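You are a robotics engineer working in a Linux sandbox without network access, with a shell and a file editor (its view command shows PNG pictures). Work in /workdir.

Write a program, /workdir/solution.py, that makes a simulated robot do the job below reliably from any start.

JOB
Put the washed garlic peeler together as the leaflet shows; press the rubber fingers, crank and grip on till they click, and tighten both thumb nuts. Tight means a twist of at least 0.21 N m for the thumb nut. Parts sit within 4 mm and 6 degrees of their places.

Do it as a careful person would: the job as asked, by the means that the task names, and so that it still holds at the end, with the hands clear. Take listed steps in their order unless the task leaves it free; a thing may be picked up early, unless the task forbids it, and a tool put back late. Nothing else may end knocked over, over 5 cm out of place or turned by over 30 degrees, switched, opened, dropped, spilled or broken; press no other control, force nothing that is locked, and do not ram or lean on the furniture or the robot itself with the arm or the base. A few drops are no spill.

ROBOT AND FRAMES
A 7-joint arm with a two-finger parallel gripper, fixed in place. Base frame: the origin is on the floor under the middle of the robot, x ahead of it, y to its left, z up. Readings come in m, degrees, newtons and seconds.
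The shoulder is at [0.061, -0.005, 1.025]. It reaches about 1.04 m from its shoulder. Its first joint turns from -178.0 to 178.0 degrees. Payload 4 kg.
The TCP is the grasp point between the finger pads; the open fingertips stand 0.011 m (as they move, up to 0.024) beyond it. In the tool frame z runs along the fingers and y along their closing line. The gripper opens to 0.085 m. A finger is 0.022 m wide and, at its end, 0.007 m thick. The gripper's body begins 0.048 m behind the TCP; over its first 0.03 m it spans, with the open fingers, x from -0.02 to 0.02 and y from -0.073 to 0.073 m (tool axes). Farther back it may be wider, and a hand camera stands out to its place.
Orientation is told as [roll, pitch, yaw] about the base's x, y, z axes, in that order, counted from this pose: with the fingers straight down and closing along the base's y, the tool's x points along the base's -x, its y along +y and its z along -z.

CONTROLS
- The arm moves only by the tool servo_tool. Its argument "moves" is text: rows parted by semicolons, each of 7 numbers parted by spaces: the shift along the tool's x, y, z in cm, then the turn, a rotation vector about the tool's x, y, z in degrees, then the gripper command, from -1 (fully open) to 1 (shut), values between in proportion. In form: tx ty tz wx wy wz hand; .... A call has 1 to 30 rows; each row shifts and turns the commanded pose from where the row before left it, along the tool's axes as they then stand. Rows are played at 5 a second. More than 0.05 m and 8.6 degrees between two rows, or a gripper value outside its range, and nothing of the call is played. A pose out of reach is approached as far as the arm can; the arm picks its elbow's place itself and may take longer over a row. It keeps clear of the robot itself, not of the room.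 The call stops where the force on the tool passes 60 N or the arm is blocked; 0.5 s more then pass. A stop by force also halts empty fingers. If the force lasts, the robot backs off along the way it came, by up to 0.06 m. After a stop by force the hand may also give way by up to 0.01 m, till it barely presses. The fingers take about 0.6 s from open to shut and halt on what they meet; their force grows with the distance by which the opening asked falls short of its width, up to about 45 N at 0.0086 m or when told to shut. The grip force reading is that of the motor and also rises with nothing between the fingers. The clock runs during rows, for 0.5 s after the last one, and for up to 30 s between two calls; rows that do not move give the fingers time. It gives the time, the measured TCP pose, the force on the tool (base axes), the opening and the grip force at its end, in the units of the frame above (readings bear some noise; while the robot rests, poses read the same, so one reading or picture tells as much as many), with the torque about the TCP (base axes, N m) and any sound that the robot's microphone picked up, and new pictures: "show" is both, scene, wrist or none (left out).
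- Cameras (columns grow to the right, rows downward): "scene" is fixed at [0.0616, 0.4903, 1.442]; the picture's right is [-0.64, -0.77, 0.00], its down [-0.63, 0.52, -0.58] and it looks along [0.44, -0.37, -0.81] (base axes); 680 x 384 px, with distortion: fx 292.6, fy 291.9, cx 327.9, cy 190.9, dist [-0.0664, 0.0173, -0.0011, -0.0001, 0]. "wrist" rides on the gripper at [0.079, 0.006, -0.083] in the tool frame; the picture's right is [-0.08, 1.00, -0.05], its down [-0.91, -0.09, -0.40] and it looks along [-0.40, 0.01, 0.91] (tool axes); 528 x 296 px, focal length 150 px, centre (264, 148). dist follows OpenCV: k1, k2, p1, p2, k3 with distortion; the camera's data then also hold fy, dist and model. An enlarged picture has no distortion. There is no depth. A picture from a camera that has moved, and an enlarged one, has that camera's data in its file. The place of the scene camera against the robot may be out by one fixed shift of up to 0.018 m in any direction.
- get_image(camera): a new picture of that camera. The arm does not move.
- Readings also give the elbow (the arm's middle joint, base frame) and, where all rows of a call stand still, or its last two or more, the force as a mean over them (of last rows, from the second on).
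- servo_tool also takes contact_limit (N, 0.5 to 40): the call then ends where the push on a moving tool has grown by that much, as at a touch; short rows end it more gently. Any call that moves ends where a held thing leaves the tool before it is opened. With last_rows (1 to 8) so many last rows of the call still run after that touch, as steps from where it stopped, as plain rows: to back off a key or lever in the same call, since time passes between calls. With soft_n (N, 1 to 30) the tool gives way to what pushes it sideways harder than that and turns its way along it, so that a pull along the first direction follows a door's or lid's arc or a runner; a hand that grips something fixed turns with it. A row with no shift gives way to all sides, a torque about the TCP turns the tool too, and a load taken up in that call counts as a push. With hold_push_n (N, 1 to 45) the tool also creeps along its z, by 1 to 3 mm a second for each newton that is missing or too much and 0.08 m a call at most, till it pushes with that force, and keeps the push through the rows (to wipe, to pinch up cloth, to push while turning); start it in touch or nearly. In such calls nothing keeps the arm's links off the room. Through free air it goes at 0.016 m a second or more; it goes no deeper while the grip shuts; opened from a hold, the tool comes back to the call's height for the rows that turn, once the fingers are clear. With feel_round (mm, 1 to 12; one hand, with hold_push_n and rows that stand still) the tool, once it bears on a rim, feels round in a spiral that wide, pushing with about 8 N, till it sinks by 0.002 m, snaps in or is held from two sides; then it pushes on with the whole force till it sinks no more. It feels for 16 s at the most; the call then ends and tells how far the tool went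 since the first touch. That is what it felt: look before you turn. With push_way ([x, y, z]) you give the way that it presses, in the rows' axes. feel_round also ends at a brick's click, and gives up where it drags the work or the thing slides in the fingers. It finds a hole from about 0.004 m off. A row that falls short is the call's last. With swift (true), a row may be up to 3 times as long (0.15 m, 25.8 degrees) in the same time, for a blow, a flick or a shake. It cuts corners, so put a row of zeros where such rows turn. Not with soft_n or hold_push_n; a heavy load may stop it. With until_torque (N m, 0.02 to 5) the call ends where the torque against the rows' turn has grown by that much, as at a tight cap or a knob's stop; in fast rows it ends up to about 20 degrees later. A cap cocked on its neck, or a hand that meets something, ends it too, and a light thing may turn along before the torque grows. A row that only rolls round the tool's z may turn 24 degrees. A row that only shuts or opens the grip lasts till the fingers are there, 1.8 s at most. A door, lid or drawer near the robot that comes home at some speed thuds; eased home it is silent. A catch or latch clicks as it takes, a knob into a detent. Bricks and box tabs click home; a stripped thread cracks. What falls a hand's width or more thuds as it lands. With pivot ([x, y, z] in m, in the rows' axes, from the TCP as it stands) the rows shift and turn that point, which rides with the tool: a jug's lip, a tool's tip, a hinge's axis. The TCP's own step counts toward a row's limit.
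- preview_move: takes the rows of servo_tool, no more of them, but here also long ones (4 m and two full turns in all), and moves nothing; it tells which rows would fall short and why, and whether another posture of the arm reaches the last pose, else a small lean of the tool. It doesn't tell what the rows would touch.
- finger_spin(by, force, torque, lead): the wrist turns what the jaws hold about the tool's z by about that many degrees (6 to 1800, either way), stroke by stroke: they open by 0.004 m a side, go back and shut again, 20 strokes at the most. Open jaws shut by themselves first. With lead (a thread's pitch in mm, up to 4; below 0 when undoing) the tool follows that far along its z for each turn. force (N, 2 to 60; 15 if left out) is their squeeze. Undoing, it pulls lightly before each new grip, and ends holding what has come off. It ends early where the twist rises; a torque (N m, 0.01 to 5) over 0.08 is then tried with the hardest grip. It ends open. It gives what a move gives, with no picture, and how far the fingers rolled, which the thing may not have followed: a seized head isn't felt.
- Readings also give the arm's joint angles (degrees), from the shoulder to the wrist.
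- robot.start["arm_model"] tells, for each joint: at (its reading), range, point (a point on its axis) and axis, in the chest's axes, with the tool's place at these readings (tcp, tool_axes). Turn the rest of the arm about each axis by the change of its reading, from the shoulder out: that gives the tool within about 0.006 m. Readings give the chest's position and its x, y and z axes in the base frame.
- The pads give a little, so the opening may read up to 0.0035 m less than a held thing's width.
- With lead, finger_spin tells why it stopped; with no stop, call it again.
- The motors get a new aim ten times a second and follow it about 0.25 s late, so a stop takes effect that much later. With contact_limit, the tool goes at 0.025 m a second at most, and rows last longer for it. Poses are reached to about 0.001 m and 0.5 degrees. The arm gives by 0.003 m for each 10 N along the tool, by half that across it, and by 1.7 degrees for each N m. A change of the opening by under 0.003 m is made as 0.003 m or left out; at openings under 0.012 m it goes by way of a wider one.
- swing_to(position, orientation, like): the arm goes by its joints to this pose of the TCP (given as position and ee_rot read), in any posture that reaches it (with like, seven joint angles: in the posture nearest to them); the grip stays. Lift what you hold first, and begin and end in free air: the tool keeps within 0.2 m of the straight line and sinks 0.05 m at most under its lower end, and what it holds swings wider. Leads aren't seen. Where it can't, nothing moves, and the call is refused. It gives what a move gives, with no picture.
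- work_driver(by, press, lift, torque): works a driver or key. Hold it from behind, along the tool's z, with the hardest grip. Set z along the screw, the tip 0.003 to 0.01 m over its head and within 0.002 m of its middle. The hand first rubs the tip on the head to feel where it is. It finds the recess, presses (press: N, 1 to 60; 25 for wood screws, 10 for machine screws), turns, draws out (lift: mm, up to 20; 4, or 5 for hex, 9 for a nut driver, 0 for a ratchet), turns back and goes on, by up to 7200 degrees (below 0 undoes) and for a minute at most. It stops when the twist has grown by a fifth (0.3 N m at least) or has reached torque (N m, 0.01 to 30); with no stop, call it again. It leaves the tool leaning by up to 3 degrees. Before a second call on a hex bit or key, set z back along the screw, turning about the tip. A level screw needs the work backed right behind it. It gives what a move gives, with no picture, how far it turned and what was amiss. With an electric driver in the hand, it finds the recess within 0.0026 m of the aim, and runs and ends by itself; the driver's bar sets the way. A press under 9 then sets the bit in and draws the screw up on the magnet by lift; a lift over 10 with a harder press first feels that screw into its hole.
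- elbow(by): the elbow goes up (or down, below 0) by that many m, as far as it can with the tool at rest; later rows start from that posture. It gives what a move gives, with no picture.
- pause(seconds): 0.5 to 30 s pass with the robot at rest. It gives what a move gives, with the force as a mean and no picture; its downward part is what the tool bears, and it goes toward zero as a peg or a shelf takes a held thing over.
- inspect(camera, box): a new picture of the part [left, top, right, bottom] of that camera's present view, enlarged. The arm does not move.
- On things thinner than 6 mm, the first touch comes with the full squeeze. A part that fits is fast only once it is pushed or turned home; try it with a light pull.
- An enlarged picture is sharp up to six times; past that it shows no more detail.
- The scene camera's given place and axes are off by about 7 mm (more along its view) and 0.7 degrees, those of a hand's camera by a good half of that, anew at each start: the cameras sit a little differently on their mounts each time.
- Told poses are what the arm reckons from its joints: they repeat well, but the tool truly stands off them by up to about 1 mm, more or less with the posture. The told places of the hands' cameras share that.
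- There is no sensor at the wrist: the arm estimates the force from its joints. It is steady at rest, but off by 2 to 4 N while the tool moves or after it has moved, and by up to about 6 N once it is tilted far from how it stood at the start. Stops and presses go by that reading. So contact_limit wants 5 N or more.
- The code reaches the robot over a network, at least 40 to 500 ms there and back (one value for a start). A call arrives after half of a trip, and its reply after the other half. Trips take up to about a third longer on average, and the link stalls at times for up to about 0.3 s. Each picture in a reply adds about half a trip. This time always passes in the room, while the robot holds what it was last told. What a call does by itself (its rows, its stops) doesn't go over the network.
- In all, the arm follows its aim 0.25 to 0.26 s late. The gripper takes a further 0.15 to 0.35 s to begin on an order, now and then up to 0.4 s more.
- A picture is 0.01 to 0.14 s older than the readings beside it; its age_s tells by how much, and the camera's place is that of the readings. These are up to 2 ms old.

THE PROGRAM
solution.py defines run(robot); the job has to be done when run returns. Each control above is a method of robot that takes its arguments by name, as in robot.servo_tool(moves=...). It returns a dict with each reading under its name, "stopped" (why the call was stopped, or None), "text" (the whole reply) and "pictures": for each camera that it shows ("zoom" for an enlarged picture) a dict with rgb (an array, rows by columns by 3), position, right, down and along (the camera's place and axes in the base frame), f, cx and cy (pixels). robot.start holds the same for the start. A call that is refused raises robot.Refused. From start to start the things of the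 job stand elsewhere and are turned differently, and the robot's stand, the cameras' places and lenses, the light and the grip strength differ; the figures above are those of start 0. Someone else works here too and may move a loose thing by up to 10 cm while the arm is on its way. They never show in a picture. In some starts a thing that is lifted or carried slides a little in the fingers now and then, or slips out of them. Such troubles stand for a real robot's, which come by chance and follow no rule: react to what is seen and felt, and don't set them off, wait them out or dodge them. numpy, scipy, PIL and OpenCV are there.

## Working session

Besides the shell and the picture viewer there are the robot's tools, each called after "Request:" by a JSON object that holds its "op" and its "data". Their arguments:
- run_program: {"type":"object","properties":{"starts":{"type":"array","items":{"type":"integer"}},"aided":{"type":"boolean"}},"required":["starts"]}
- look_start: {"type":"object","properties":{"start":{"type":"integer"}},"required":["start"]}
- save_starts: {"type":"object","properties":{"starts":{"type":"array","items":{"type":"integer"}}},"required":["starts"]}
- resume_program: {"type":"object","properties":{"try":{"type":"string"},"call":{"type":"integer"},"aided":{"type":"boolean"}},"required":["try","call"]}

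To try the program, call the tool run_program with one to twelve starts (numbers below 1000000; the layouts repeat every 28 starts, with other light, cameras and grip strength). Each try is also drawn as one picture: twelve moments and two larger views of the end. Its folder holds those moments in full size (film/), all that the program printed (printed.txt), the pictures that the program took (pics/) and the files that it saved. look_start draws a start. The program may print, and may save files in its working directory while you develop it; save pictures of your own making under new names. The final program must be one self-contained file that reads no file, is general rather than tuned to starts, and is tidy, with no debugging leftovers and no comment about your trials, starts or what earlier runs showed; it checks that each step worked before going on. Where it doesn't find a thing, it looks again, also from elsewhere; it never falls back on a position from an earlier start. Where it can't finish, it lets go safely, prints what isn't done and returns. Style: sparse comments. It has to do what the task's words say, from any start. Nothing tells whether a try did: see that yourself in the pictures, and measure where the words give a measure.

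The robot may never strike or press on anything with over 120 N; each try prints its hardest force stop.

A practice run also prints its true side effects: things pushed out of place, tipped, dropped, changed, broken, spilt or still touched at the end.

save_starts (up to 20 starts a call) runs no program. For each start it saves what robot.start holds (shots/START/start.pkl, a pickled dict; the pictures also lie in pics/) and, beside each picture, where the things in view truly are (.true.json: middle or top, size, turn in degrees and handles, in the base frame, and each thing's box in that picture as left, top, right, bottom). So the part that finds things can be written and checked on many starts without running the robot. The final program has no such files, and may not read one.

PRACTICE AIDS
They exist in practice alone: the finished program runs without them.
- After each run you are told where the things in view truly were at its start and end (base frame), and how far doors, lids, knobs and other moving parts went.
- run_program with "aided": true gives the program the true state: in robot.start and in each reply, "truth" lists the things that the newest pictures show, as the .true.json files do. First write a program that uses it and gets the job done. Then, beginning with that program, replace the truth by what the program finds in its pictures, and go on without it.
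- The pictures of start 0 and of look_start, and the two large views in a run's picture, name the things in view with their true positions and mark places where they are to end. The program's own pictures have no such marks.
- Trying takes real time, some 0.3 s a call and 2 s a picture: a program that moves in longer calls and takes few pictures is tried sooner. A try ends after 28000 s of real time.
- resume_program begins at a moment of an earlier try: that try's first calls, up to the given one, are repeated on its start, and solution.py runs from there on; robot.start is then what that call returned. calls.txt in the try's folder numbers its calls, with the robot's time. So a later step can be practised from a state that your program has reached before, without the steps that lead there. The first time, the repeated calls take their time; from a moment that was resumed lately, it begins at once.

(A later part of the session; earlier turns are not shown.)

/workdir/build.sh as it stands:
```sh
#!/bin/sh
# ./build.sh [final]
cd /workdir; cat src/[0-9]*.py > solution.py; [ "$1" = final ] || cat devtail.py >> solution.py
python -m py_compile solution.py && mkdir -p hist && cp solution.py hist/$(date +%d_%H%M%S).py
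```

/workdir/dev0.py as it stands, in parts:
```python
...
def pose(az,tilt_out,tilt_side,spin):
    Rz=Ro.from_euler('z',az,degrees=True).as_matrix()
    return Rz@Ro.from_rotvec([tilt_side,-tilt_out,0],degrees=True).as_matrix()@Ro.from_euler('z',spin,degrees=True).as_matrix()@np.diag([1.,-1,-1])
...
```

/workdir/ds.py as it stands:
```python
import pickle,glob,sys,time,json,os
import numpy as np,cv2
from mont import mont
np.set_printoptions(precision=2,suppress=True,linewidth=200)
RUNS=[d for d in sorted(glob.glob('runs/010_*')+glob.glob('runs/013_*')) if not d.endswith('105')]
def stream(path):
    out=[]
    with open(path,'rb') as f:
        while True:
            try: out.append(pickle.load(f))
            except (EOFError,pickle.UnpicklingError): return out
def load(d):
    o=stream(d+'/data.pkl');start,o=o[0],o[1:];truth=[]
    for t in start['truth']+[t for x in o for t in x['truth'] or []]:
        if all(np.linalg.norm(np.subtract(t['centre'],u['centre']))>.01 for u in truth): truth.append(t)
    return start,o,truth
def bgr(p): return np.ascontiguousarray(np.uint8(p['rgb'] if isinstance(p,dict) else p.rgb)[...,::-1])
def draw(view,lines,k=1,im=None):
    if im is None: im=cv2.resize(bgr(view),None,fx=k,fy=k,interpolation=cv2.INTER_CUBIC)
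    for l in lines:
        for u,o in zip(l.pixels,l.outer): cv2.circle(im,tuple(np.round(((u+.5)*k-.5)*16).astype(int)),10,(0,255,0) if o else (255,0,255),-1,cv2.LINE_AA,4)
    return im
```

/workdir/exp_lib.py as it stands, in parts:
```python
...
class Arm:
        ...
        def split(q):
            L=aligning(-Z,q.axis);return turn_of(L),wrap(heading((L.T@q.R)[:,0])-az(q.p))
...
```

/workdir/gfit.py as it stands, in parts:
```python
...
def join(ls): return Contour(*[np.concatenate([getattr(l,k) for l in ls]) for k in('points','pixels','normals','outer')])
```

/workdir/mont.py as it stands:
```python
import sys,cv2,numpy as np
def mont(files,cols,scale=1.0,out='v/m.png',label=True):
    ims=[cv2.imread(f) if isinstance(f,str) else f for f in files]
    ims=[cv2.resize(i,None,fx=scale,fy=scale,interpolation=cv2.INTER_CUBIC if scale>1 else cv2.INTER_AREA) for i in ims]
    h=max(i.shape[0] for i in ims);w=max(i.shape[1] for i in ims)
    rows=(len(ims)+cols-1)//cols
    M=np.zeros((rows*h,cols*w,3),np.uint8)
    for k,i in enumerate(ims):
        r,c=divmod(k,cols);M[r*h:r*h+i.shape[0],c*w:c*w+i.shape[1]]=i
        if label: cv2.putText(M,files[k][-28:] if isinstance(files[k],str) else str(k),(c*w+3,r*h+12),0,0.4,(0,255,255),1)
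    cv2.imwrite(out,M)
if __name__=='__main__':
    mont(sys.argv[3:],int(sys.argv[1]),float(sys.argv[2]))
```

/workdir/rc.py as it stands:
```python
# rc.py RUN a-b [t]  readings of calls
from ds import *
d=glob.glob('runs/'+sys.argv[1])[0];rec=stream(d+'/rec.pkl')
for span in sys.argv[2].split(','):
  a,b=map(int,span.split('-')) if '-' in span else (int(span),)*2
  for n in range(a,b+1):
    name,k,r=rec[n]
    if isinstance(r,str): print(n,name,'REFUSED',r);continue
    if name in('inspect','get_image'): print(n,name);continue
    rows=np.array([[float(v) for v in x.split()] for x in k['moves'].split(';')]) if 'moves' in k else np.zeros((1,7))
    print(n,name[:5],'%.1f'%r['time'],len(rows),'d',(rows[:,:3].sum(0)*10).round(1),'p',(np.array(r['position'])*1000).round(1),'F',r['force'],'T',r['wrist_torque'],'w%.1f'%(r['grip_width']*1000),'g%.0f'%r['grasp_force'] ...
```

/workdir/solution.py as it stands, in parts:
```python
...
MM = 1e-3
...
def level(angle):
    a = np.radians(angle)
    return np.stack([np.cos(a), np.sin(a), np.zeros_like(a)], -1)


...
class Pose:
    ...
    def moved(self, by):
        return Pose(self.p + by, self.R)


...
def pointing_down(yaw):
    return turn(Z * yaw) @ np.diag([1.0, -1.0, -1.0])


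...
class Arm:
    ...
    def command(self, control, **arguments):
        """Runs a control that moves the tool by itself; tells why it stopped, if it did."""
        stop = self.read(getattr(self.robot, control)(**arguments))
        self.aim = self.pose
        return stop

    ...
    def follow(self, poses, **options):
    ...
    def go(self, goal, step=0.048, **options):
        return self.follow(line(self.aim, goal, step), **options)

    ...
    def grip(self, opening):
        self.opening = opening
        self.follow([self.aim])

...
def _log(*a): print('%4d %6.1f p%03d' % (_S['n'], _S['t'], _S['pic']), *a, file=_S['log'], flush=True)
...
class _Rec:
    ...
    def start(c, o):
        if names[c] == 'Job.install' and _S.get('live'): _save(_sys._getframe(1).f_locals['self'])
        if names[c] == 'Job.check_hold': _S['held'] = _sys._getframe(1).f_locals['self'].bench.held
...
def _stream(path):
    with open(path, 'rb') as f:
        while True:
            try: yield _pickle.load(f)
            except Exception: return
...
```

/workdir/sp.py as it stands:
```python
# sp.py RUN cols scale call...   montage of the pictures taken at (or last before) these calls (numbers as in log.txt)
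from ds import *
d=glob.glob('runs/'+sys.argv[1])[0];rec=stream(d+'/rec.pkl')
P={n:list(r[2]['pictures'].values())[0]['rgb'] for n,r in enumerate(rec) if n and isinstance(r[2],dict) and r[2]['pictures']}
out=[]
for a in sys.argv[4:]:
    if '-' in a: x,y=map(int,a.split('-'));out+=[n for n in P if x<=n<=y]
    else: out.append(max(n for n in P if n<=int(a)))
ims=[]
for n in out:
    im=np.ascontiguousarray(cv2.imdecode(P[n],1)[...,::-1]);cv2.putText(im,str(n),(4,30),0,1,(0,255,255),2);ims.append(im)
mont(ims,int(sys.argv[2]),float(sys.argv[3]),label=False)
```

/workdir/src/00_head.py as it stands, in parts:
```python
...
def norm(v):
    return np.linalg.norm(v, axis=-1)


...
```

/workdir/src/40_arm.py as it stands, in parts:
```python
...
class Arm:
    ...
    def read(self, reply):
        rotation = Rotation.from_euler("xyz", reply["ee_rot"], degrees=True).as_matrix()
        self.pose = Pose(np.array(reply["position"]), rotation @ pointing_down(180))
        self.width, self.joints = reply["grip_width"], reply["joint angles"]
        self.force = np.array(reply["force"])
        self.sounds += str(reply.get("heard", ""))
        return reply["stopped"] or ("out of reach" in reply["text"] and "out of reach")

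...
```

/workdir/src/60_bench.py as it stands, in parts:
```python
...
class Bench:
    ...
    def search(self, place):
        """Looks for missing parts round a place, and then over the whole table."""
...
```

View /workdir/v/m.png

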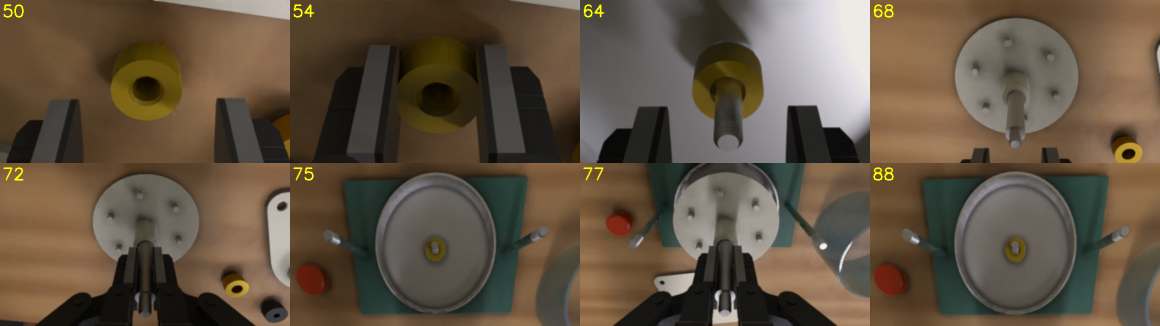

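```bash
cd /workdir && cat > exp5.py <<'E'


def experiment(robot):
    first = next(_stream('/workdir/runs/015_start0/rec.pkl'))
    robot.start = dict(first, **{k: v for k, v in robot.start.items() if k not in ('pictures', 'arm_model')})
    arm = Arm(robot); arm.opening = 0.041
    tool = Pose(np.array([0.5610, 0.2785, 0.8612]), pointing_down(27))
    def truth():
        r = robot.r.get_image(camera='wrist')
        _log('TRUTH', [{k: v for k, v in t.items() if k not in ('box', 'size', 'handles')} for t in r['truth'] if 'nut' in t['name'] and t['centre'][0] > .5])
    arm.go(tool.moved(Z * .03)); truth()
    for torques in (.1, .1, .2, .2, .3, .3, .4, .5, .6), (.3, .3, .45, .45), (.45, .45, .3), (.6, .6):
        arm.opening = .041; arm.go(tool, .005); arm.command('finger_spin', by=-300, torque=1.0, lead=-1.25); truth()
        for torque in torques:
            arm.opening = .041; arm.go(tool, .005); arm.command('finger_spin', by=720, torque=torque, lead=1.25); truth()
    arm.go(tool.moved(Z * .1))
E
./build.sh; cat exp5.py >> solution.py
for d in runs/015* runs/016*; do echo -n "${d#runs/} "; grep "insert" $d/log.txt | awk '{printf "%s%s ", substr($5,1,2), $7}'; echo; done
for d in runs/016*; do echo -n "${d#runs/} "; grep " press " $d/log.txt | sed 's/.*press \(.\).* now \[\(.*\)\] \[.*F \[\(.*\)\]/\1 \2/' | awk '{printf "%s%s ", $1, $4}'; echo -n " | ";  grep "heard: snap" $d/log.txt | sed 's/.*F \[.*, \(.*\)\] w.*/\1/' | awk '{printf "%.0f ", $1}'; echo; done
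```

```text
015_start0 pa-0.6 co-0.7 ro-0.4 fi-0.4 fi-0.3 fi0.3 fi-0.1 fi0.3 fi-0.6 dr-0.8 li0.1 bu2.2 st0.6 nu-1.0 nu-1.1 cr0.3 gr-0.2 
015_start4 pa-0.1 co-0.2 ro-0.3 fi0.5 fi-0.3 fi-1.0 fi-0.5 fi-0.6 fi-0.2 dr-0.1 li1.4 bu1.8 st1.7 nu-2.3 nu-1.0 cr0.4 gr-0.1 
016_start141 pa-0.1 co0.1 ro0.1 fi-0.1 fi0.1 fi-0.7 fi0.2 fi0.2 fi0.2 dr0.5 li0.9 bu3.5 st4.1 nu-0.2 nu-0.7 
016_start142 pa-0.5 co-1.2 ro-0.3 fi-0.4 fi-0.5 fi-0.4 fi-0.9 fi-0.5 fi-0.7 dr-0.3 li1.1 bu3.6 st4.5 nu-1.5 nu-1.4 cr0.5 gr-0.6 
016_start143 pa-0.3 co-0.5 ro-0.2 fi-1.0 fi-0.2 fi-0.2 fi-0.6 fi-0.7 fi-0.7 dr-0.3 li-1.1 bu4.7 st4.8 nu-1.2 nu-0.5 cr0.7 gr-0.1 
016_start145 pa-0.1 co-0.2 
016_start146 pa-0.5 co-0.8 ro-0.7 fi-0.3 fi-0.2 fi-0.0 fi-0.7 fi-0.3 fi0.3 dr-0.5 li0.1 bu3.3 st2.7 nu-1.8 nu-1.1 cr-0.2 gr-0.8 
016_start147 pa-0.9 co-1.0 ro-1.0 fi-0.4 fi-0.7 fi-0.8 fi-0.1 fi-1.1 fi-1.3 dr-0.8 li-0.1 bu2.2 st4.4 nu1.0 nu1.3 cr0.0 gr-0.5 
016_start148 pa-0.1 co-0.3 ro-0.2 fi-0.1 fi-0.5 fi-0.5 fi-0.7 fi-0.7 fi-0.4 dr-0.1 li0.7 bu2.8 st3.0 nu0.8 nu1.4 cr0.5 gr-0.2 
016_start149 pa-0.5 co-0.5 ro-0.6 fi-0.4 fi-0.5 fi0.0 fi0.1 fi-0.5 fi-0.2 dr-0.5 li0.5 bu4.3 st4.2 nu0.8 nu-1.0 cr0.4 gr-0.3 
016_start150 pa-0.8 co-0.8 ro-0.6 fi-0.0 fi-0.6 fi-0.1 
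016_start151 pa-0.4 co-0.3 ro-0.6 fi0.4 fi0.2 fi-0.8 fi-0.4 fi0.0 fi-0.3 dr-0.1 li0.6 bu3.9 st3.7 nu-0.2 nu0.3 cr0.5 gr-0.4 
016_start152 pa-0.8 co-0.7 ro-0.9 fi-0.7 fi-0.4 fi-0.8 fi-0.3 fi0.4 fi-0.8 dr-0.2 li0.4 bu2.7 st4.4 nu-1.4 nu-2.2 cr0.1 gr-0.4 
016_start153 pa0.1 co-0.0 ro-0.0 fi-0.6 fi-0.1 fi-0.5 fi-0.6 fi-0.7 fi-0.3 dr0.8 li0.3 bu3.0 st3.1 nu-2.4 nu-2.3 cr0.4 gr-0.5 
016_start141 T-1.6 T-2.4 T-1.1 T-2.6 T-2.2 T-1.8 F-2.3 F0.1 F-1.4 F-3.9  | 18 16 19 29 31 22 
016_start142 T-2.5 T-1.7 T-2.9 T-2.1 T-1.5 T-2.7 F-3.1 F-0.6 F-5. F-0.5 T-1.3 T-1.8  | 21 17 31 24 16 29 16 8 
016_start143 T-2. T-2.2 T-2.8 T-2.4 F-0.9 F-0.2 T-2.1 F-1.5 F-2.2 F-4.3 F-1.4 T-1.2 T-2.2  | 28 19 30 32 20 16 18 
016_start145  | 
016_start146 T-2.1 T-2.3 T-3.1 T-2.4 T-2.1 T-2.8 F-0.8 F-2.2 F-3.6 F0.6 T-1.1 T-1.3  | 23 21 29 20 30 26 20 11 
016_start147 T-3.1 T-2.6 T-1.7 T-2.8 T-2.7 T-2.1 F-2. F0. F-1.5 F-3.4 T-1.5 T-2.1  | 23 26 18 23 28 32 18 15 
016_start148 T-2.8 T-1.7 T-1.9 T-1.6 F-1. T-1.4 T-2.7 F-0.1 F-1.1 F-2.4 F-1.3 F-7.6 T-1.3 T-2.1  | 26 17 20 20 32 28 25 17 
016_start149 T-1.7 T-1.6 T-2.9 T-2.2 T-2.2 T-2.6 F-1.7 F-2.5 F-1.5 F-2.7 T-1.1 T-3.2  | 16 12 27 23 20 26 18 22 
016_start150 T-2. T-2.6 T-2.7  | 14 23 24 
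016_start151 T-2.1 T-2.6 T-1.1 T-1.5 T-2.6 T-2.4 F-0.8 F-2.6 F-3.6 F-0.6 T-1.3 T-1.7  | 14 25 10 13 1 25 16 8 
016_start152 T-2.3 T-2.8 T-1.9 T-1.9 T-2.4 T-1.6 F-2.4 F-0.1 F-4. F-2.3 T-1.5 T-2.1  | 22 31 28 22 24 24 19 16 
016_start153 T-2.1 T-2.6 T-2.2 T-1.7 F-0.4 T-1.2 T-1.4 F-1.3 F-1.3 F-3.6 F-0.1 T-1.9 T-1.5  | 20 25 28 24 36 14 29 11 
```

Request:
{"op": "resume_program", "data": {"try": "015_start0", "call": 526, "aided": true}}

```text
start 0: the program ran to its end; ended at 1767 s after 69 calls; force stops 0; side effects: none; picture: runs/018_start0/film.png
truly, at the start (base frame, m): peeler base middle [0.507, 0.339, 0.793], turned -48.0 degrees; skin pan middle [0.455, 0.555, 0.748], turned -112.0 degrees; thrust collar middle [0.351, 0.449, 0.743], turned 113.0 degrees; rotor middle [0.311, 0.344, 0.789], turned -70.0 degrees; peeler drum middle [0.724, 0.243, 0.773], turned 131.0 degrees; peeler lid middle [0.63, 0.102, 0.749], turned 121.0 degrees; brass bush middle [0.686, 0.375, 0.745], turned -141.0 degrees; feed stopper middle [0.287, 0.621, 0.749], turned -111.0 degrees; rubber finger middle [0.787, -0.025, 0.744], turned 142.0 degrees; rubber finger middle [0.172, 0.44, 0.744], turned 137.0 degrees; rubber finger middle [0.175, 0.562, 0.744], turned -106.0 degrees; rubber finger middle [0.226, 0.483, 0.744], turned -146.0 degrees; rubber finger middle [0.312, 0.771, 0.744], turned 57.0 degrees; rubber finger middle [0.646, 0.425, 0.744], turned 24.0 degrees; thumb nut middle [0.339, 0.211, 0.744], turned -86.0 degrees; thumb nut middle [0.274, 0.706, 0.744], turned 137.0 degrees
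truly, at the end (base frame, m): peeler base middle [0.507, 0.339, 0.793], turned -49.0 degrees; skin pan middle [0.507, 0.339, 0.761], turned 157.0 degrees; rotor middle [0.507, 0.339, 0.826], turned -64.0 degrees; peeler drum middle [0.507, 0.34, 0.791], turned -171.0 degrees; peeler lid middle [0.508, 0.339, 0.839], turned 131.0 degrees; brass bush middle [0.508, 0.339, 0.838], turned -96.0 degrees; feed stopper middle [0.537, 0.365, 0.852], turned -81.0 degrees; rubber finger middle [0.544, 0.336, 0.792], turned -115.0 degrees; thumb nut middle [0.453, 0.4, 0.84], turned 72.0 degrees; thumb nut middle [0.561, 0.277, 0.84], turned -102.0 degrees; crank middle [0.618, -0.035, 0.747], turned -130.0 degrees; leaflet middle [0.759, 0.554, 0.87], turned -45.0 degrees
```

```bash
cd /workdir; head -1 runs/018_start0/log.txt | cut -c1-400; cat runs/018_start0/log.txt | sed -e "s/.*finger_spin {'by': \(.*\), 'torque': \(.*\), 'lead.*fingers rolled/\1 T\2 rolled/" -e "s/.*TRUTH.*'centre': \[[^]]*, \([^],]*\)\].*'\(turn\|yaw\)[a-z_]*': \([-0-9.]*\).*/  z \1 yaw \3/" -e 's/stopped: the twist at the wrist rose to the torque asked for/OK/' | tail -n +2 | cut -c1-110 | paste - -
```

```text
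   1 1143.2 p000 TRUTH [{'name': 'thumb nut', 'centre': [0.561, 0.278, 0.84], 'yaw': -111.0, 'tilt': 0, 'foot_top_z': [0.833, 0.847]}]
-300 T1.0 rolled: -300.0 | strokes: 3	  z 0.84 yaw 38.0
720 T0.1 rolled: 73.0 | strokes: 3 | OK	  z 0.84 yaw -47.0
720 T0.1 rolled: 10.0 | strokes: 2 | OK	  z 0.84 yaw -60.0
720 T0.2 rolled: 1.0 | strokes: 2 | OK	  z 0.84 yaw -61.0
720 T0.2 rolled: 2.0 | strokes: 2 | OK	  z 0.84 yaw -66.0
720 T0.3 rolled: 1.0 | strokes: 2 | OK	  z 0.84 yaw -84.0
720 T0.3 rolled: 2.0 | strokes: 2 | OK	  z 0.84 yaw -88.0
720 T0.4 rolled: 16.0 | strokes: 2 | OK	  z 0.84 yaw -97.0
720 T0.5 rolled: 202.0 | strokes: 4 | OK	  z 0.84 yaw -100.0
720 T0.6 rolled: 440.0 | strokes: 10 | OK	  z 0.84 yaw -106.0
-300 T1.0 rolled: -300.0 | strokes: 3	  z 0.841 yaw -172.0
720 T0.3 rolled: 274.0 | strokes: 5 | OK	  z 0.84 yaw -94.0
720 T0.3 rolled: 11.0 | strokes: 2 | OK	  z 0.84 yaw -97.0
720 T0.45 rolled: 77.0 | strokes: 4 | OK	  z 0.84 yaw -99.0
720 T0.45 rolled: 192.0 | strokes: 5 | OK	  z 0.84 yaw -102.0
-300 T1.0 rolled: -300.0 | strokes: 3	  z 0.841 yaw -171.0
720 T0.45 rolled: 254.0 | strokes: 4 | OK	  z 0.84 yaw -87.0
720 T0.45 rolled: 2.0 | strokes: 2 | OK	  z 0.84 yaw -91.0
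720 T0.3 rolled: 11.0 | strokes: 2 | OK	  z 0.84 yaw -95.0
-300 T1.0 rolled: -300.0 | strokes: 3	  z 0.841 yaw -170.0
720 T0.6 rolled: 288.0 | strokes: 4 | OK	  z 0.84 yaw -97.0
720 T0.6 rolled: 275.0 | strokes: 7 | OK	  z 0.84 yaw -102.0
```

```bash
cd /workdir
grep -n -B9 -A7 "press False" runs/016_start143/log.txt | head -24 | cut -c1-170; python - <<'E'
from ds import *
import re
for d in sorted(glob.glob('runs/016*')):
    L=open(d+'/log.txt').read().split('\n');rec=None
    for i,l in enumerate(L):
        if 'press False' in l:
            n=int(l.split()[0]);m=int([x for x in L[:i] if ' lower ' in x or ' press ' in x or 'touch' in x][-1].split()[0]);name=[x for x in L[i:] if 'insert' in x][0].split()[4]
            rec=rec or stream(d+'/rec.pkl')
            if d[-3:] in('143','148','141','153'):
              z0=rec[n][2]['position'][2]
              print(d[-3:],n,name[:2],' '.join('%.1f:%.0f'%((rec[k][2]['position'][2]-z0)*1e3,rec[k][2]['force'][2]) for k in range(m,n+1) if rec[k][0]=='servo_tool'))
E
```

```text
108- 255  401.8 p077    > servo_tool {'contact_limit': 6} z763.5 F [0.3, 4.1, 0.4] w13.6 stopped in row 5: touch
109- 257  404.4 p077 set_down finger[407 184 747] tilt0 s0.88 att [ 58. -15.   0.  75.] err [-56  91 -77 112  38  44  74]
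110- 257  404.4 p077 grasp cost 4.1 att [ 0.  0.  0. 62.] w15 r0.39
111- 259  408.0 p078 examine finger[407 184 748] tilt0 s0.97
112- 263  412.7 p079 check_hold finger change [-0.4  0.1  0.1] [-0.  -0.7 -0. ] score 0.79 w 13.2
113- 264  414.1 p079 fetch finger moved [-0.9 -0.1  0.4] yaw -0.0, tool err [-0.1 -0.3 -0. ] [-0.1 -0.1  0. ] width 13.2/15.0 j [ -3  45 -46 115  49  42  16]
114- 267  422.0 p080 sight rotor shift [-40.   0.] moved [-2.4  1.5  0. ] yaw -5.0 score 0.87
115- 269  424.3 p081 check_hold finger change [-0.1 -0.   0.1] [-0.  -0.3 -0. ] score 0.95 w 13.2
116- 271  427.8 p081 lower err [0.4 0.3 0.8] [ 0.2 -0.1 -0. ] F [-2.  -0.5  3.6]
117: 279  437.1 p081 press False way [ -1.5   0.9 -21. ] now [ 0.5 -0.6 -0.9] [0.  0.1 0.1] F [-2.  -0.7  5.2]
118: 295  458.1 p081 press False way [ -3.6   0.3 -33. ] now [ 0.5 -0.4 -0.2] [ 0.  -0.  -0.1] F [-0.8 -1.3  4.1]
119- 297  459.1 p082 confirm [1.4 0.3 0. ] [-0. -0.  0.] score 0.96
120- 297  459.1 p082 insert finger short -0.7 att [  -1.    1.    0. -142.] cpu 20 ======
121- 299  465.7 p083 grasp cost 2.7 att [ 12.  27.   0. -24.] w15 r0.48
122- 301  468.7 p084 examine finger[162 453 741] tilt90 s0.95
123- 305  473.5 p085 check_hold finger change [ 0.9 -0.   0.3] [0.  0.5 0. ] score 0.81 w 13.6
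124- 306  474.9 p085 fetch finger moved [0.8 0.5 0.2] yaw 0.2, tool err [-0.2 -0.1  0.9] [-0.  -0.1 -0.1] width 13.6/15.0 j [ 54  67 -41  64  23  86 -37]
125- 308  479.5 p086 check_hold finger change [0. 0. 0.] [ 0.  -0.1  0. ] score 0.92 w 13.6
--
158- 374  579.2 p105 grasp cost 5.8 att [0. 0. 0. 6.] w24 r0.68
159- 376  581.9 p106 examine bush[588 431 741] tilt0 s0.84
160- 380  586.4 p107 check_hold bush change [-0.1 -0.  -0. ] [-0.   0.5  0. ] score 0.95 w 24.0
161- 381  587.8 p107 fetch bush moved [-0.5 -0.1 -0. ] yaw 0.0, tool err [ 0.1 -0.4  0.2] [-0.1  0.1 -0. ] width 24.0/24.4 j [ 29  70 -34  42  33  75  -7]
162- 383  590.0 p108 sight rotor shift [0. 0.] moved [-0.5 -0.  -0. ] yaw -0.0 score 0.69
141 389 bu 2.3:-0 2.3:5 2.2:10 0.3:12 -0.1:17 0.0:-0
141 403 bu 0.0:0 -0.1:7 -0.1:12 -0.2:17 -0.2:23 -0.2:28 -0.3:33 -0.1:39 -0.1:44 -0.1:49 0.0:2
141 425 st 1.4:2 1.3:8 -0.2:12 -0.7:17 0.0:1
141 441 st 3.9:1 3.9:7 3.6:11 3.1:15 0.8:17 0.1:21 -0.2:26 -0.2:31 -0.3:37 -0.3:42 -0.3:48 0.0:2
143 279 fi 14.9:2 2.1:4 1.7:8 1.3:11 0.8:16 0.5:19 0.3:24 0.0:28
143 295 fi -18.5:28 -19.0:34 -17.3:5 -17.1:1 20.6:-2 19.6:-0 2.2:4 1.8:9 1.4:11 0.9:15 0.8:19 0.6:24 0.4:28 0.3:33 0.1:38 0.0:43 0.0:48
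143 393 bu 49.5:1 2.3:0 2.3:-0 2.3:5 2.3:9 0.0:11
143 410 bu 15.5:-1 2.6:2 2.6:1 2.1:5 2.0:10 1.8:14 1.7:19 0.4:21 0.1:24 -0.3:30 0.1:34 0.0:39 0.0:43
143 434 st 11.4:1 2.2:1 2.1:0 2.1:5 2.0:9 0.2:10 0.0:15
143 449 st -6.2:15 -8.4:17 -8.4:1 -6.8:2 19.0:-1 16.0:-0 1.6:6 1.5:10 1.4:15 1.2:19 0.3:22 0.2:26 0.1:30 0.0:34 0.0:38 0.0:42
148 287 fi 1.0:4 0.0:10 -0.3:13 -0.9:16 -1.3:22 -1.5:27 -1.6:32 0.0:8
148 394 bu 0.1:10 0.0:15 0.0:8
148 406 bu 1.1:2 1.0:7 0.9:12 0.0:16 -1.2:20 -1.5:22 -1.2:4 0.0:3
148 427 st 2.4:10 1.5:13 0.0:17 0.0:10
148 441 st 1.4:5 1.3:11 1.3:16 0.0:19 -0.1:24 -0.1:29 -0.1:34 -0.2:39 -0.2:42 -0.2:47 0.0:9
148 587 cr 7.6:4 7.4:10 7.3:14 7.1:19 6.0:21 2.6:21 -0.3:21 0.0:4
153 299 fi 0.4:3 0.1:6 -0.8:10 -1.2:14 -1.3:19 -1.4:23 -1.5:28 -1.6:32 0.0:3
153 417 bu 1.3:7 1.2:12 0.1:15 0.0:7
153 434 bu 1.3:-0 1.3:4 1.2:9 0.9:13 0.1:16 0.0:19 0.0:23 -0.1:28 -0.2:32 -0.2:36 -0.1:42 -0.1:46 0.0:-1
153 456 st 3.6:7 3.3:10 1.3:11 0.0:15 0.0:6
153 471 st -11.2:6 -11.2:0 14.3:-2 15.7:-2 0.1:3 0.1:7 0.0:12 -0.1:16 -0.1:21 -0.1:25 -0.2:30 -0.2:34 -0.2:39 -0.2:43 -0.2:48 0.0:3
```

```bash
cd /workdir && grep -B6 -A6 -m1 "TROUBLE" runs/016_start150/log.txt | cut -c1-330; echo; grep -B5 -A14 -m1 "TROUBLE" runs/016_start149/log.txt | cut -c1-230; tail -12 runs/016_start149/log.txt | cut -c1-170; grep confirm runs/016_start142/log.txt | sed -n 4,9p
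```

```text
  92  126.9 p041 check_hold finger change [ 0.3 -0.1  0.4] [0.  0.8 0. ] score 0.97 w 13.3
  93  128.1 p041 fetch finger moved [-0.  -0.2  0.2] yaw -0.0, tool err [ 0.  -0.3  0. ] [ 0.1 -0.   0. ] width 13.3/14.9 j [ 63  75 -74  65  70  83 -50]
  95  134.0 p042 check_hold finger change [-0.1 -0.2  0.1] [0.  0.3 0. ] score 0.92 w 13.3
  99  138.8 p042 set_down finger[-76 526 757] tilt90 s0.92 att [-1. -0.  0. 95.] err [ 72  76 -85  83  77  88  46]
  99  138.8 p042 grasp cost 1.6 att [-60.  -4.   0. -87.] w15 r0.54
 100  145.5 p042    > servo_tool {} z829.5 F [1.9, 0.1, 1.9] w29.0 out of reach, approached as far as the arm can: row 27 (row 27: the arm would meet the robot's body; short by 0.0 m and 4.0 degrees)
 100  145.5 p042 TROUBLE the arm was stopped on its way: out of reach
 101  146.7 p042    > servo_tool {} z871.8 F [1.1, -0.8, 0.5] w29.0 out of reach, approached as far as the arm can: row 3 (row 3: the arm would meet the robot's body; short by 0.008 m and 0.0 degrees)
 103  150.3 p043 grasp cost 2.4 att [-45.  -3.   0.  94.] w15 r0.54
 105  154.9 p044 examine finger[-76 527 757] tilt89 s0.89
 109  159.4 p045 check_hold finger change [ 0.5 -0.1 -0.3] [ 0.1 -1.7  0. ] score 0.64 w 13.3
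 110  161.4 p045 fetch finger moved [ 0.5  0.7 -0.5] yaw 1.7, tool err [ 0.9  0.3 -0.1] [0.2 0.2 0.3] width 13.3/14.9 j [103  70 -52  80  82  97  29]
 112  167.3 p046 check_hold finger change [ 0.  -0.1  0. ] [-0.  -0.1 -0. ] score 0.96 w 13.3

 375  546.0 p113 grasp cost 2.3 att [  0.   0.   0. -46.] w24 r0.53
 377  549.4 p114 examine bush[514 271 746] tilt0 s0.92
 381  553.9 p115 check_hold bush change [-0.5  0.1  0.1] [ 0.1  0.1 -0. ] score 0.89 w 24.1
 382  555.3 p115 fetch bush moved [ 0.2  0.2 -0.5] yaw 0.0, tool err [0.3 0.3 0.7] [-0.1  0.   0.1] width 22.1/24.1 j [ 33  46   3  88  -3  46 -43]
 383  556.0 p115    > servo_tool {} z801.2 F [0.4, -0.2, 0.2] w0.0 stopped in row 1: the held thing left the tool
 383  556.0 p115 TROUBLE the arm was stopped on its way: stopped in row 1: the held thing left the tool; the commanded pose is now the measured one
 388  561.8 p117 candidates bush[514 270 747] tilt0 s0.83, bush[514 271 747] tilt180 s0.82, bush[441 491 747] tilt180 s0.45, bush[511 268 751] tilt90 s0.42, bush[735  35 747] tilt0 s0.38
 388  561.8 p117 search missing []
 390  564.3 p118 grasp cost 2.3 att [  0.   0.   0. -16.] w24 r0.53
 392  567.0 p119 examine bush[514 270 746] tilt0 s0.94
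 396  571.2 p120 check_hold bush change [-0.2  0.1 -0. ] [-0.1 -0.3 -0. ] score 0.82 w 24.1
 397  572.6 p120 fetch bush moved [-0.1  0.2 -0.5] yaw 0.0, tool err [0.1 0.3 0. ] [-0.  -0.3  0.1] width 24.1/24.1 j [ 30  46  -1  88   2  46 -17]
 399  575.3 p121 sight rotor shift [0. 0.] moved [-0.2  0.5 -0. ] yaw -0.0 score 0.76
 401  577.1 p122 check_hold bush change [-0.1 -0.   0.1] [-0.2 -0.1 -0. ] score 0.90 w 24.1
 403  582.3 p122    > servo_tool {'contact_limit': 8} z860.7 F [-0.6, -0.3, 1.6] w24.1 stopped in row 16: touch
 404  583.8 p122    > servo_tool {'contact_limit': 8} z860.7 F [-0.9, -0.3, 1.0] w24.1 stopped in row 4: touch
 404  583.8 p122 lower err [0.2 0.4 5.8] [-0.  -0.1 -0.1] F [-0.9 -0.3  1. ]
 409  589.3 p122 press False way [ -0.5   0.  -12. ] now [ 0.5 -0.2 -1.7] [0.1 0.  0. ] F [ 0.9 -0.1  0.9]
 413  596.3 p122    > servo_tool {'contact_limit': 8} z867.1 F [0.8, 0.1, 0.9] w16.0 stopped in row 7: touch
 414  597.8 p122    > servo_tool {'contact_limit': 8} z867.1 F [0.5, -0.8, 1.5] w16.0 stopped in row 4: touch
 607 1234.5 p169 grasp cost 0.0 att [ 0.  0.  0. -9.] w24 r0.56
 609 1237.2 p170 examine grip[617  91 754] tilt0 s0.92
 613 1242.0 p171 check_hold grip change [-0.6 -0.1 -0.5] [ 0.2 -0.2  0. ] score 0.63 w 23.5
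 614 1243.4 p171 fetch grip moved [ 0.6  0.3 -0.7] yaw 0.0, tool err [ 0.3 -0.1  0.2] [-0.3 -0.   0.2] width 23.5/24.1 j [10 49  1 79 -1 52 -8]
 616 1246.6 p172 sight crank shift [-40.   0.] moved [ 0.2  0.5 -0. ] yaw 0.1 score 0.69
 618 1248.2 p173 check_hold grip change [-0. -0. -0.] [ 0.  -0.1  0. ] score 0.70 w 23.5
 620 1251.7 p173 lower err [ 0.3 -0.6  1.2] [ 0.1 -0.1 -0.1] F [ 0.7 -0.5  3.7]
 625 1257.2 p173    > servo_tool {} z901.9 F [4.1, -3.4, 21.6] w23.5 heard: snap
 626 1258.7 p173 press True way [ -3.8  -0.6 -15. ] now [ 2.1  0.  -3.2] [ 0.  -0.2  0. ] F [-0.2  0.5  2.5]
 629 1261.2 p174 confirm [ 3.2 -0.8 -0. ] [ 0. -0.  0.] score 0.73
 629 1261.2 p174 insert grip short -0.3 att [ -0.  -0.   0. -56.] cpu 32 ======
 630 1264.0 p174 END
 132  174.0 p049 confirm [0.1 0.2 0. ] [ 0. -0.  0.] score 0.97
 168  223.9 p058 confirm [ 2.9 -1.   0. ] [-0. -0. -0.] score 0.96
 209  281.8 p068 confirm [1.  1.4 0. ] [ 0.  0. -0.] score 0.98
 248  337.6 p078 confirm [-0.5  2.7  0. ] [-0. -0.  0.] score 0.89
 283  385.3 p087 confirm [ 0.8 -0.1  0. ] [0. 0. 0.] score 0.97
 335  459.0 p099 confirm [2.3 2.8 0. ] [-0. -0. -0.] score 0.98
```

```bash
cd /workdir && python rc.py 016_start143 270-296 | cut -c1-150; python sp.py 016_start143 4 0.55 259 263 267 269 297 326 329 331; grep -c "heard" runs/016_start143/log.txt; grep "sight rotor" runs/016_start143/log.txt
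```

```text
270 servo 424.3 4 d [ 37.7   2.7 101.2] p [499.5 327.4 827.1] F [-0.8, -0.2, -1.0] T [0.0, -0.24, 0.02] w13.2 g30  
271 inspect
272 servo 425.5 1 d [-0.2 -0.1  8.9] p [500.7 327.6 818.8] F [-1.4, 0.2, 1.7] T [0.07, -0.33, 0.24] w13.2 g31  
273 servo 427.8 8 d [-0.1  0.2 13.1] p [500.5 327.8 806. ] F [-2.0, -0.5, 3.6] T [0.08, -0.47, 0.18] w14.9 g31  
274 servo 428.9 2 d [-0.  0.  3.] p [500.8 327.7 805.6] F [-3.1, -1.6, 7.6] T [0.06, -0.45, 0.18] w14.9 g31  
275 servo 429.9 2 d [-0.   0.2  3. ] p [500.8 327.5 805.2] F [-2.9, -1.4, 10.8] T [0.05, -0.47, 0.18] w14.9 g31  
276 servo 431.0 2 d [-0.2  0.3  3. ] p [501.1 327.6 804.7] F [-3.4, -3.3, 15.6] T [0.01, -0.42, 0.19] w14.9 g31  
277 servo 432.1 2 d [-0.1  0.5  3. ] p [500.8 327.6 804.4] F [-4.5, -4.2, 18.8] T [-0.02, -0.37, 0.19] w14.9 g31  
278 servo 433.2 2 d [-0.1  0.3  3. ] p [500.7 327.6 804.2] F [-4.6, -4.5, 23.6] T [0.01, -0.39, 0.19] w14.9 g30  
279 servo 434.3 2 d [-0.1  0.2  3. ] p [500.9 327.5 803.9] F [-5.8, -5.9, 28.5] T [0.0, -0.35, 0.19] w14.9 g31  
280 servo 435.4 2 d [-0.2  0.4  3. ] p [501.1 327.4 803.4] F [-6.9, -8.0, 33.7] T [-0.03, -0.32, 0.19] w14.9 g31  
281 servo 437.1 5 d [  0.9  -2.5 -19.4] p [501.  327.2 805.1] F [-2.0, -0.7, 5.2] T [0.06, -0.33, 0.17] w14.9 g31  
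282 servo 438.8 1 d [0. 0. 0.] p [501.  327.  805.3] F [-0.9, -0.2, 1.3] T [0.03, -0.41, 0.19] w22.4 g0  
283 servo 439.9 2 d [  0.6  -0.  -39.3] p [500.6 326.8 843. ] F [-1.4, -0.2, -1.9] T [0.07, -0.35, -0.1] w22.4 g0  
284 servo 441.8 6 d [0.2 0.6 1. ] p [500.3 328.2 842. ] F [-2.4, 0.3, -0.2] T [-0.07, -0.54, 0.04] w0.0 g23  
285 servo 443.8 7 d [ 0.2 -0.  19. ] p [500.6 327.2 824.6] F [-1.8, 0.1, 3.8] T [-0.13, -0.26, 0.15] w0.0 g21  
286 servo 444.9 2 d [0. 0. 3.] p [501.  327.1 824.2] F [-2.6, -0.6, 8.7] T [-0.18, -0.25, 0.16] w0.0 g21  
287 servo 446.0 2 d [0.  0.3 3. ] p [500.5 327.2 823.8] F [-2.2, -1.0, 11.4] T [-0.19, -0.26, 0.12] w0.0 g21  
288 servo 447.1 2 d [-0.  -0.1  3. ] p [501.  327.3 823.3] F [-2.9, -1.3, 15.4] T [-0.17, -0.13, 0.15] w0.0 g21  
289 servo 448.2 2 d [0.1 0.3 3. ] p [501.  327.5 823.2] F [-3.7, -2.7, 19.1] T [-0.21, -0.12, 0.16] w0.0 g21  
290 servo 449.3 2 d [0.3 0.2 3. ] p [501.3 327.3 823. ] F [-4.8, -4.0, 23.9] T [-0.23, -0.09, 0.15] w0.0 g22  
291 servo 450.4 2 d [0.2 0.5 3. ] p [501.3 327.  822.8] F [-5.2, -4.7, 28.4] T [-0.23, -0.02, 0.15] w0.0 g21  
292 servo 451.4 2 d [0.  0.5 3. ] p [501.3 327.  822.7] F [-6.0, -6.6, 33.4] T [-0.29, 0.01, 0.14] w0.0 g21  
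293 servo 452.5 2 d [0.  0.5 3. ] p [501.3 327.  822.5] F [-6.5, -6.9, 37.8] T [-0.32, 0.02, 0.16] w0.0 g21  
294 servo 453.6 2 d [0.  0.5 3. ] p [501.2 327.1 822.4] F [-7.3, -8.8, 43.0] T [-0.36, 0.02, 0.16] w0.0 g21  
295 servo 454.7 2 d [0.1 0.5 3. ] p [501.3 327.1 822.4] F [-8.5, -10.1, 47.9] T [-0.39, 0.05, 0.17] w0.0 g21  
296 servo 455.8 2 d [0.1 0.5 3. ] p [501.1 327.  822.3] F [-8.5, -11.0, 52.3] T [-0.43, 0.02, 0.15] w0.0 g21  
7
 106  157.5 p044 sight rotor shift [-40.   0.] moved [-1.3  4.7 -0. ] yaw 8.2 score 0.85
 149  244.2 p053 sight rotor shift [-40.   0.] moved [-0.1  0.3 -0. ] yaw 0.3 score 0.85
 187  302.1 p062 sight rotor shift [-40.   0.] moved [ 1.9  0.7 -0. ] yaw -2.4 score 0.88
 227  362.6 p071 sight rotor shift [-40.   0.] moved [-0.   1.3 -0. ] yaw -2.1 score 0.91
 267  422.0 p080 sight rotor shift [-40.   0.] moved [-2.4  1.5  0. ] yaw -5.0 score 0.87
 321  503.5 p089 sight rotor shift [-40.   0.] moved [1.1 1.4 0. ] yaw 2.0 score 0.89
 383  590.0 p108 sight rotor shift [0. 0.] moved [-0.5 -0.  -0. ] yaw -0.0 score 0.69
 571 1149.4 p151 sight rotor shift [0. 0.] moved [ 1.1 -0.2 -0. ] yaw 0.0 score 0.80
```

View /workdir/v/m.png

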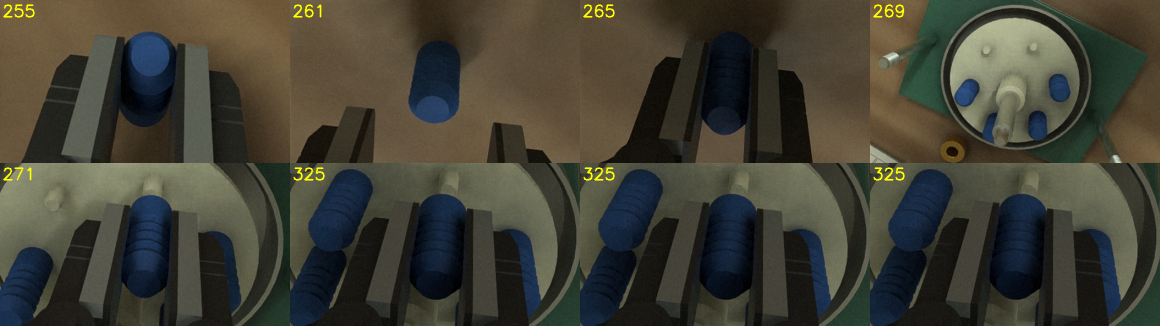

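```bash
cd /workdir && cat > t_click.py <<'E'
from ds import *
import re
rows=[]
for d in sorted(glob.glob('runs/'+sys.argv[1]+'*')):
    rec=stream(d+'/rec.pkl');log=open(d+'/log.txt').read()
    base=np.array([float(v) for v in re.search(r'base \[(.*?)\]',log).group(1).split()])/1e3
    for n,c in enumerate(rec):
        if n and isinstance(c[2],dict) and c[2].get('heard')=='snap':
            r=c[2];p=np.array(r['position']);o=(p-base)[:2]
            if p[2]-base[2]>.11: continue
            m=n
            while 'contact_limit' not in rec[m][1]: m-=1
            F0=np.array(rec[m-1][2]['force']) if 'force' in rec[m-1][2] else 0
            F=np.array(rec[n-1][2]['force'])-F0;o/=np.linalg.norm(o);b=p[:2]-[.06,0];b/=np.linalg.norm(b)
            rows.append((int(d[-3:].lstrip('rta')),n,F[2],r['force'][2],F[:2]@o,F[0]*-o[1]+F[1]*o[0],F[:2]@b,o@b))
R=np.array(rows);np.set_printoptions(precision=1)
R=R[np.argsort(R[:,3])];print(R[:6]);print(R[-10:]);np.set_printoptions(precision=2)
print(np.corrcoef(np.c_[R[:,2],R[:,4]/R[:,2],R[:,5]/R[:,2],R[:,7]].T)[0],(R[:,6]/R[:,2]).mean(),(R[:,6]/R[:,2]).std())
for s in np.unique(R[:,0]): q=R[R[:,0]==s];q=q[np.argsort(q[:,1])];print(int(s),q[:,2].round(),(q[:,6]/q[:,2]).round(2))
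E
python t_click.py 016; grep -B3 -A3 "F \[.*, \(0\|1\)\.[0-9]\].*snap" runs/016_start151/log.txt | cut -c1-150; grep -h REFUSED runs/016*/log.txt | cut -c1-250 | head -5
```

```text
[[151.  273.   32.7   0.7   5.8   2.5   0.   -0.4]
 [151.  199.    5.6  10.4  -0.9   0.2   0.2  -0.4]
 [149.  160.    7.8  12.4  -0.6   0.5  -0.8   0.8]
 [151.  233.    9.7  13.1   1.1   1.6  -1.1  -1. ]
 [153.  358.    9.5  13.9   1.4  -0.3   0.3   0.4]
 [151.  126.   11.7  14.2  -3.8   1.   -3.8   1. ]]
[[142.  331.   27.5  29.3   1.5  -0.5  -0.4   0.1]
 [146.  284.   24.3  29.8   1.3   0.2  -0.3  -0.4]
 [143.  201.   26.5  30.1   1.   -0.5   0.7   0.1]
 [142.  205.   26.5  31.   -1.6  -1.3   1.3   0. ]
 [152.  154.   28.3  31.2  -6.9   0.4  -6.1   0.8]
 [141.  277.   27.2  31.4   4.6  -1.2  -4.7  -1. ]
 [147.  339.   25.4  31.8  -2.1  -0.   -1.    0.5]
 [143.  240.   27.7  31.8   3.6   0.1  -2.9  -0.8]
 [148.  297.   23.8  32.   -0.1  -0.9  -0.9  -0.2]
 [153.  311.   33.3  36.4   5.1  -3.1  -5.6  -0.6]]
[ 1.    0.2  -0.19 -0.08] -0.12413336068299163 0.12305569204383338
141 [15. 11. 14. 26. 27. 20.] [-0.34 -0.33 -0.16  0.   -0.17 -0.02]
142 [19. 14. 26. 20. 12. 28.] [-0.38 -0.27  0.05 -0.13  0.02 -0.01]
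143 [24. 17. 26. 28. 18.] [-0.33 -0.19  0.02 -0.1  -0.06]
146 [19. 17. 26. 16. 24. 24.] [ 0.05 -0.02 -0.04 -0.2  -0.01 -0.15]
147 [23. 23. 15. 20. 25. 25.] [-0.16 -0.16 -0.18 -0.17 -0.09 -0.04]
148 [22. 10. 13. 14. 24. 23.] [-0.39  0.08 -0.03 -0.2  -0.04 -0.19]
149 [12.  8. 22. 20. 14. 24.] [-0.25 -0.1  -0.04 -0.17 -0.2   0.02]
150 [11. 23. 21.] [ 0.16 -0.14 -0.29]
151 [12. 23.  6. 10. 33. 22.] [-0.33 -0.09  0.04 -0.12  0.   -0.01]
152 [19. 28. 25. 19. 21. 22.] [-0.27 -0.21 -0.03 -0.15 -0.14 -0.08]
153 [18. 24. 24. 21. 33. 10.] [-0.21 -0.14 -0.16 -0.32 -0.17  0.03]
 262  343.7 p083 sight rotor shift [-40.   0.] moved [ 0.6  0.3 -0. ] yaw 0.4 score 0.91
 264  346.0 p084 check_hold finger change [ 0.1  0.2 -0. ] [-0.1  0.4 -0. ] score 0.97 w 14.7
 266  349.1 p084 lower err [ 0.5 -0.8  1.5] [-0.2 -0.3  0.3] F [-0.2  1.6  2.8]
 273  356.6 p084    > servo_tool {} z810.5 F [1.8, -1.4, 0.7] w15.2 heard: snap
 273  356.6 p084 press True way [ -3.5   1.8 -18. ] now [ 0.8 -0.9 -2.6] [-0.1  0.3 -0.6] F [ 1.8 -1.4  0.7]
 276  359.3 p085 confirm [ 1.9 -1.   0. ] [-0.  0. -0.] score 0.98
 276  359.3 p085 insert finger short 0.0 att [  -0.    0.    0. -100.] cpu 19 ======
 137  204.9 p050 REFUSED swing_to it found no way there; nothing moved
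 138  206.4 p050 REFUSED swing_to it found no way there; nothing moved
```

```bash
cd /workdir && sed -n '136,141p;281,284p' runs/016_start143/calls.txt; cat > exp5.py <<'E'


def experiment(robot):
    first = next(_stream('/workdir/runs/016_start143/rec.pkl'))
    robot.start = dict(first, **{k: v for k, v in robot.start.items() if k not in ('pictures', 'arm_model')})
    arm = Arm(robot); arm.opening = 0
    tool = Pose(np.array([0.5006, 0.3272, 0.8246]), arm.pose.R)
    def truth(tag):
        r = robot.r.get_image(camera='wrist')
        _log(tag, arm.pose.p / MM, arm.force, arm.sounds, [(t['name'][-6:], t['centre'], t['yaw'], t['tilt'], t['foot_top_z']) for t in r['truth'] if t['name'] == 'rotor' or 'finger' in t['name'] and norm(np.array(t['centre'][:2]) - tool.p[:2]) < .015])
    truth('start'); arm.grip(0); arm.go(tool.moved(Z * .005)); f0 = arm.force.copy(); arm.go(tool)
    for mode in 'null', 'wiggle':
        way = np.zeros(3)
        while arm.force[2] < 45 and 'snap' not in arm.sounds and way[2] > -.05:
            step = np.r_[(arm.force - f0)[:2] / 3 * MM, -3 * MM]; way += step
            arm.go(arm.aim.moved(step), 1.6 * MM)
            if mode == 'wiggle': arm.follow([arm.aim.moved(level(a) * 2 * MM) for a in range(0, 360, 60)] + [arm.aim])
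            truth(mode)
        arm.go(arm.aim.moved(-way), 4 * MM); truth('released')
        if 'snap' in arm.sounds: break
    arm.go(arm.aim.moved(Z * .03)); truth('end')
E
./build.sh; cat exp5.py >> solution.py
```

```text
136 199.8 s servo_tool
137 204.9 s servo_tool
138 206.4 s servo_tool
139 207.9 s servo_tool
140 232.7 s swing_to
141 235.2 s servo_tool
281 439.9 s servo_tool
282 441.8 s servo_tool
283 443.8 s servo_tool
284 444.9 s servo_tool
```

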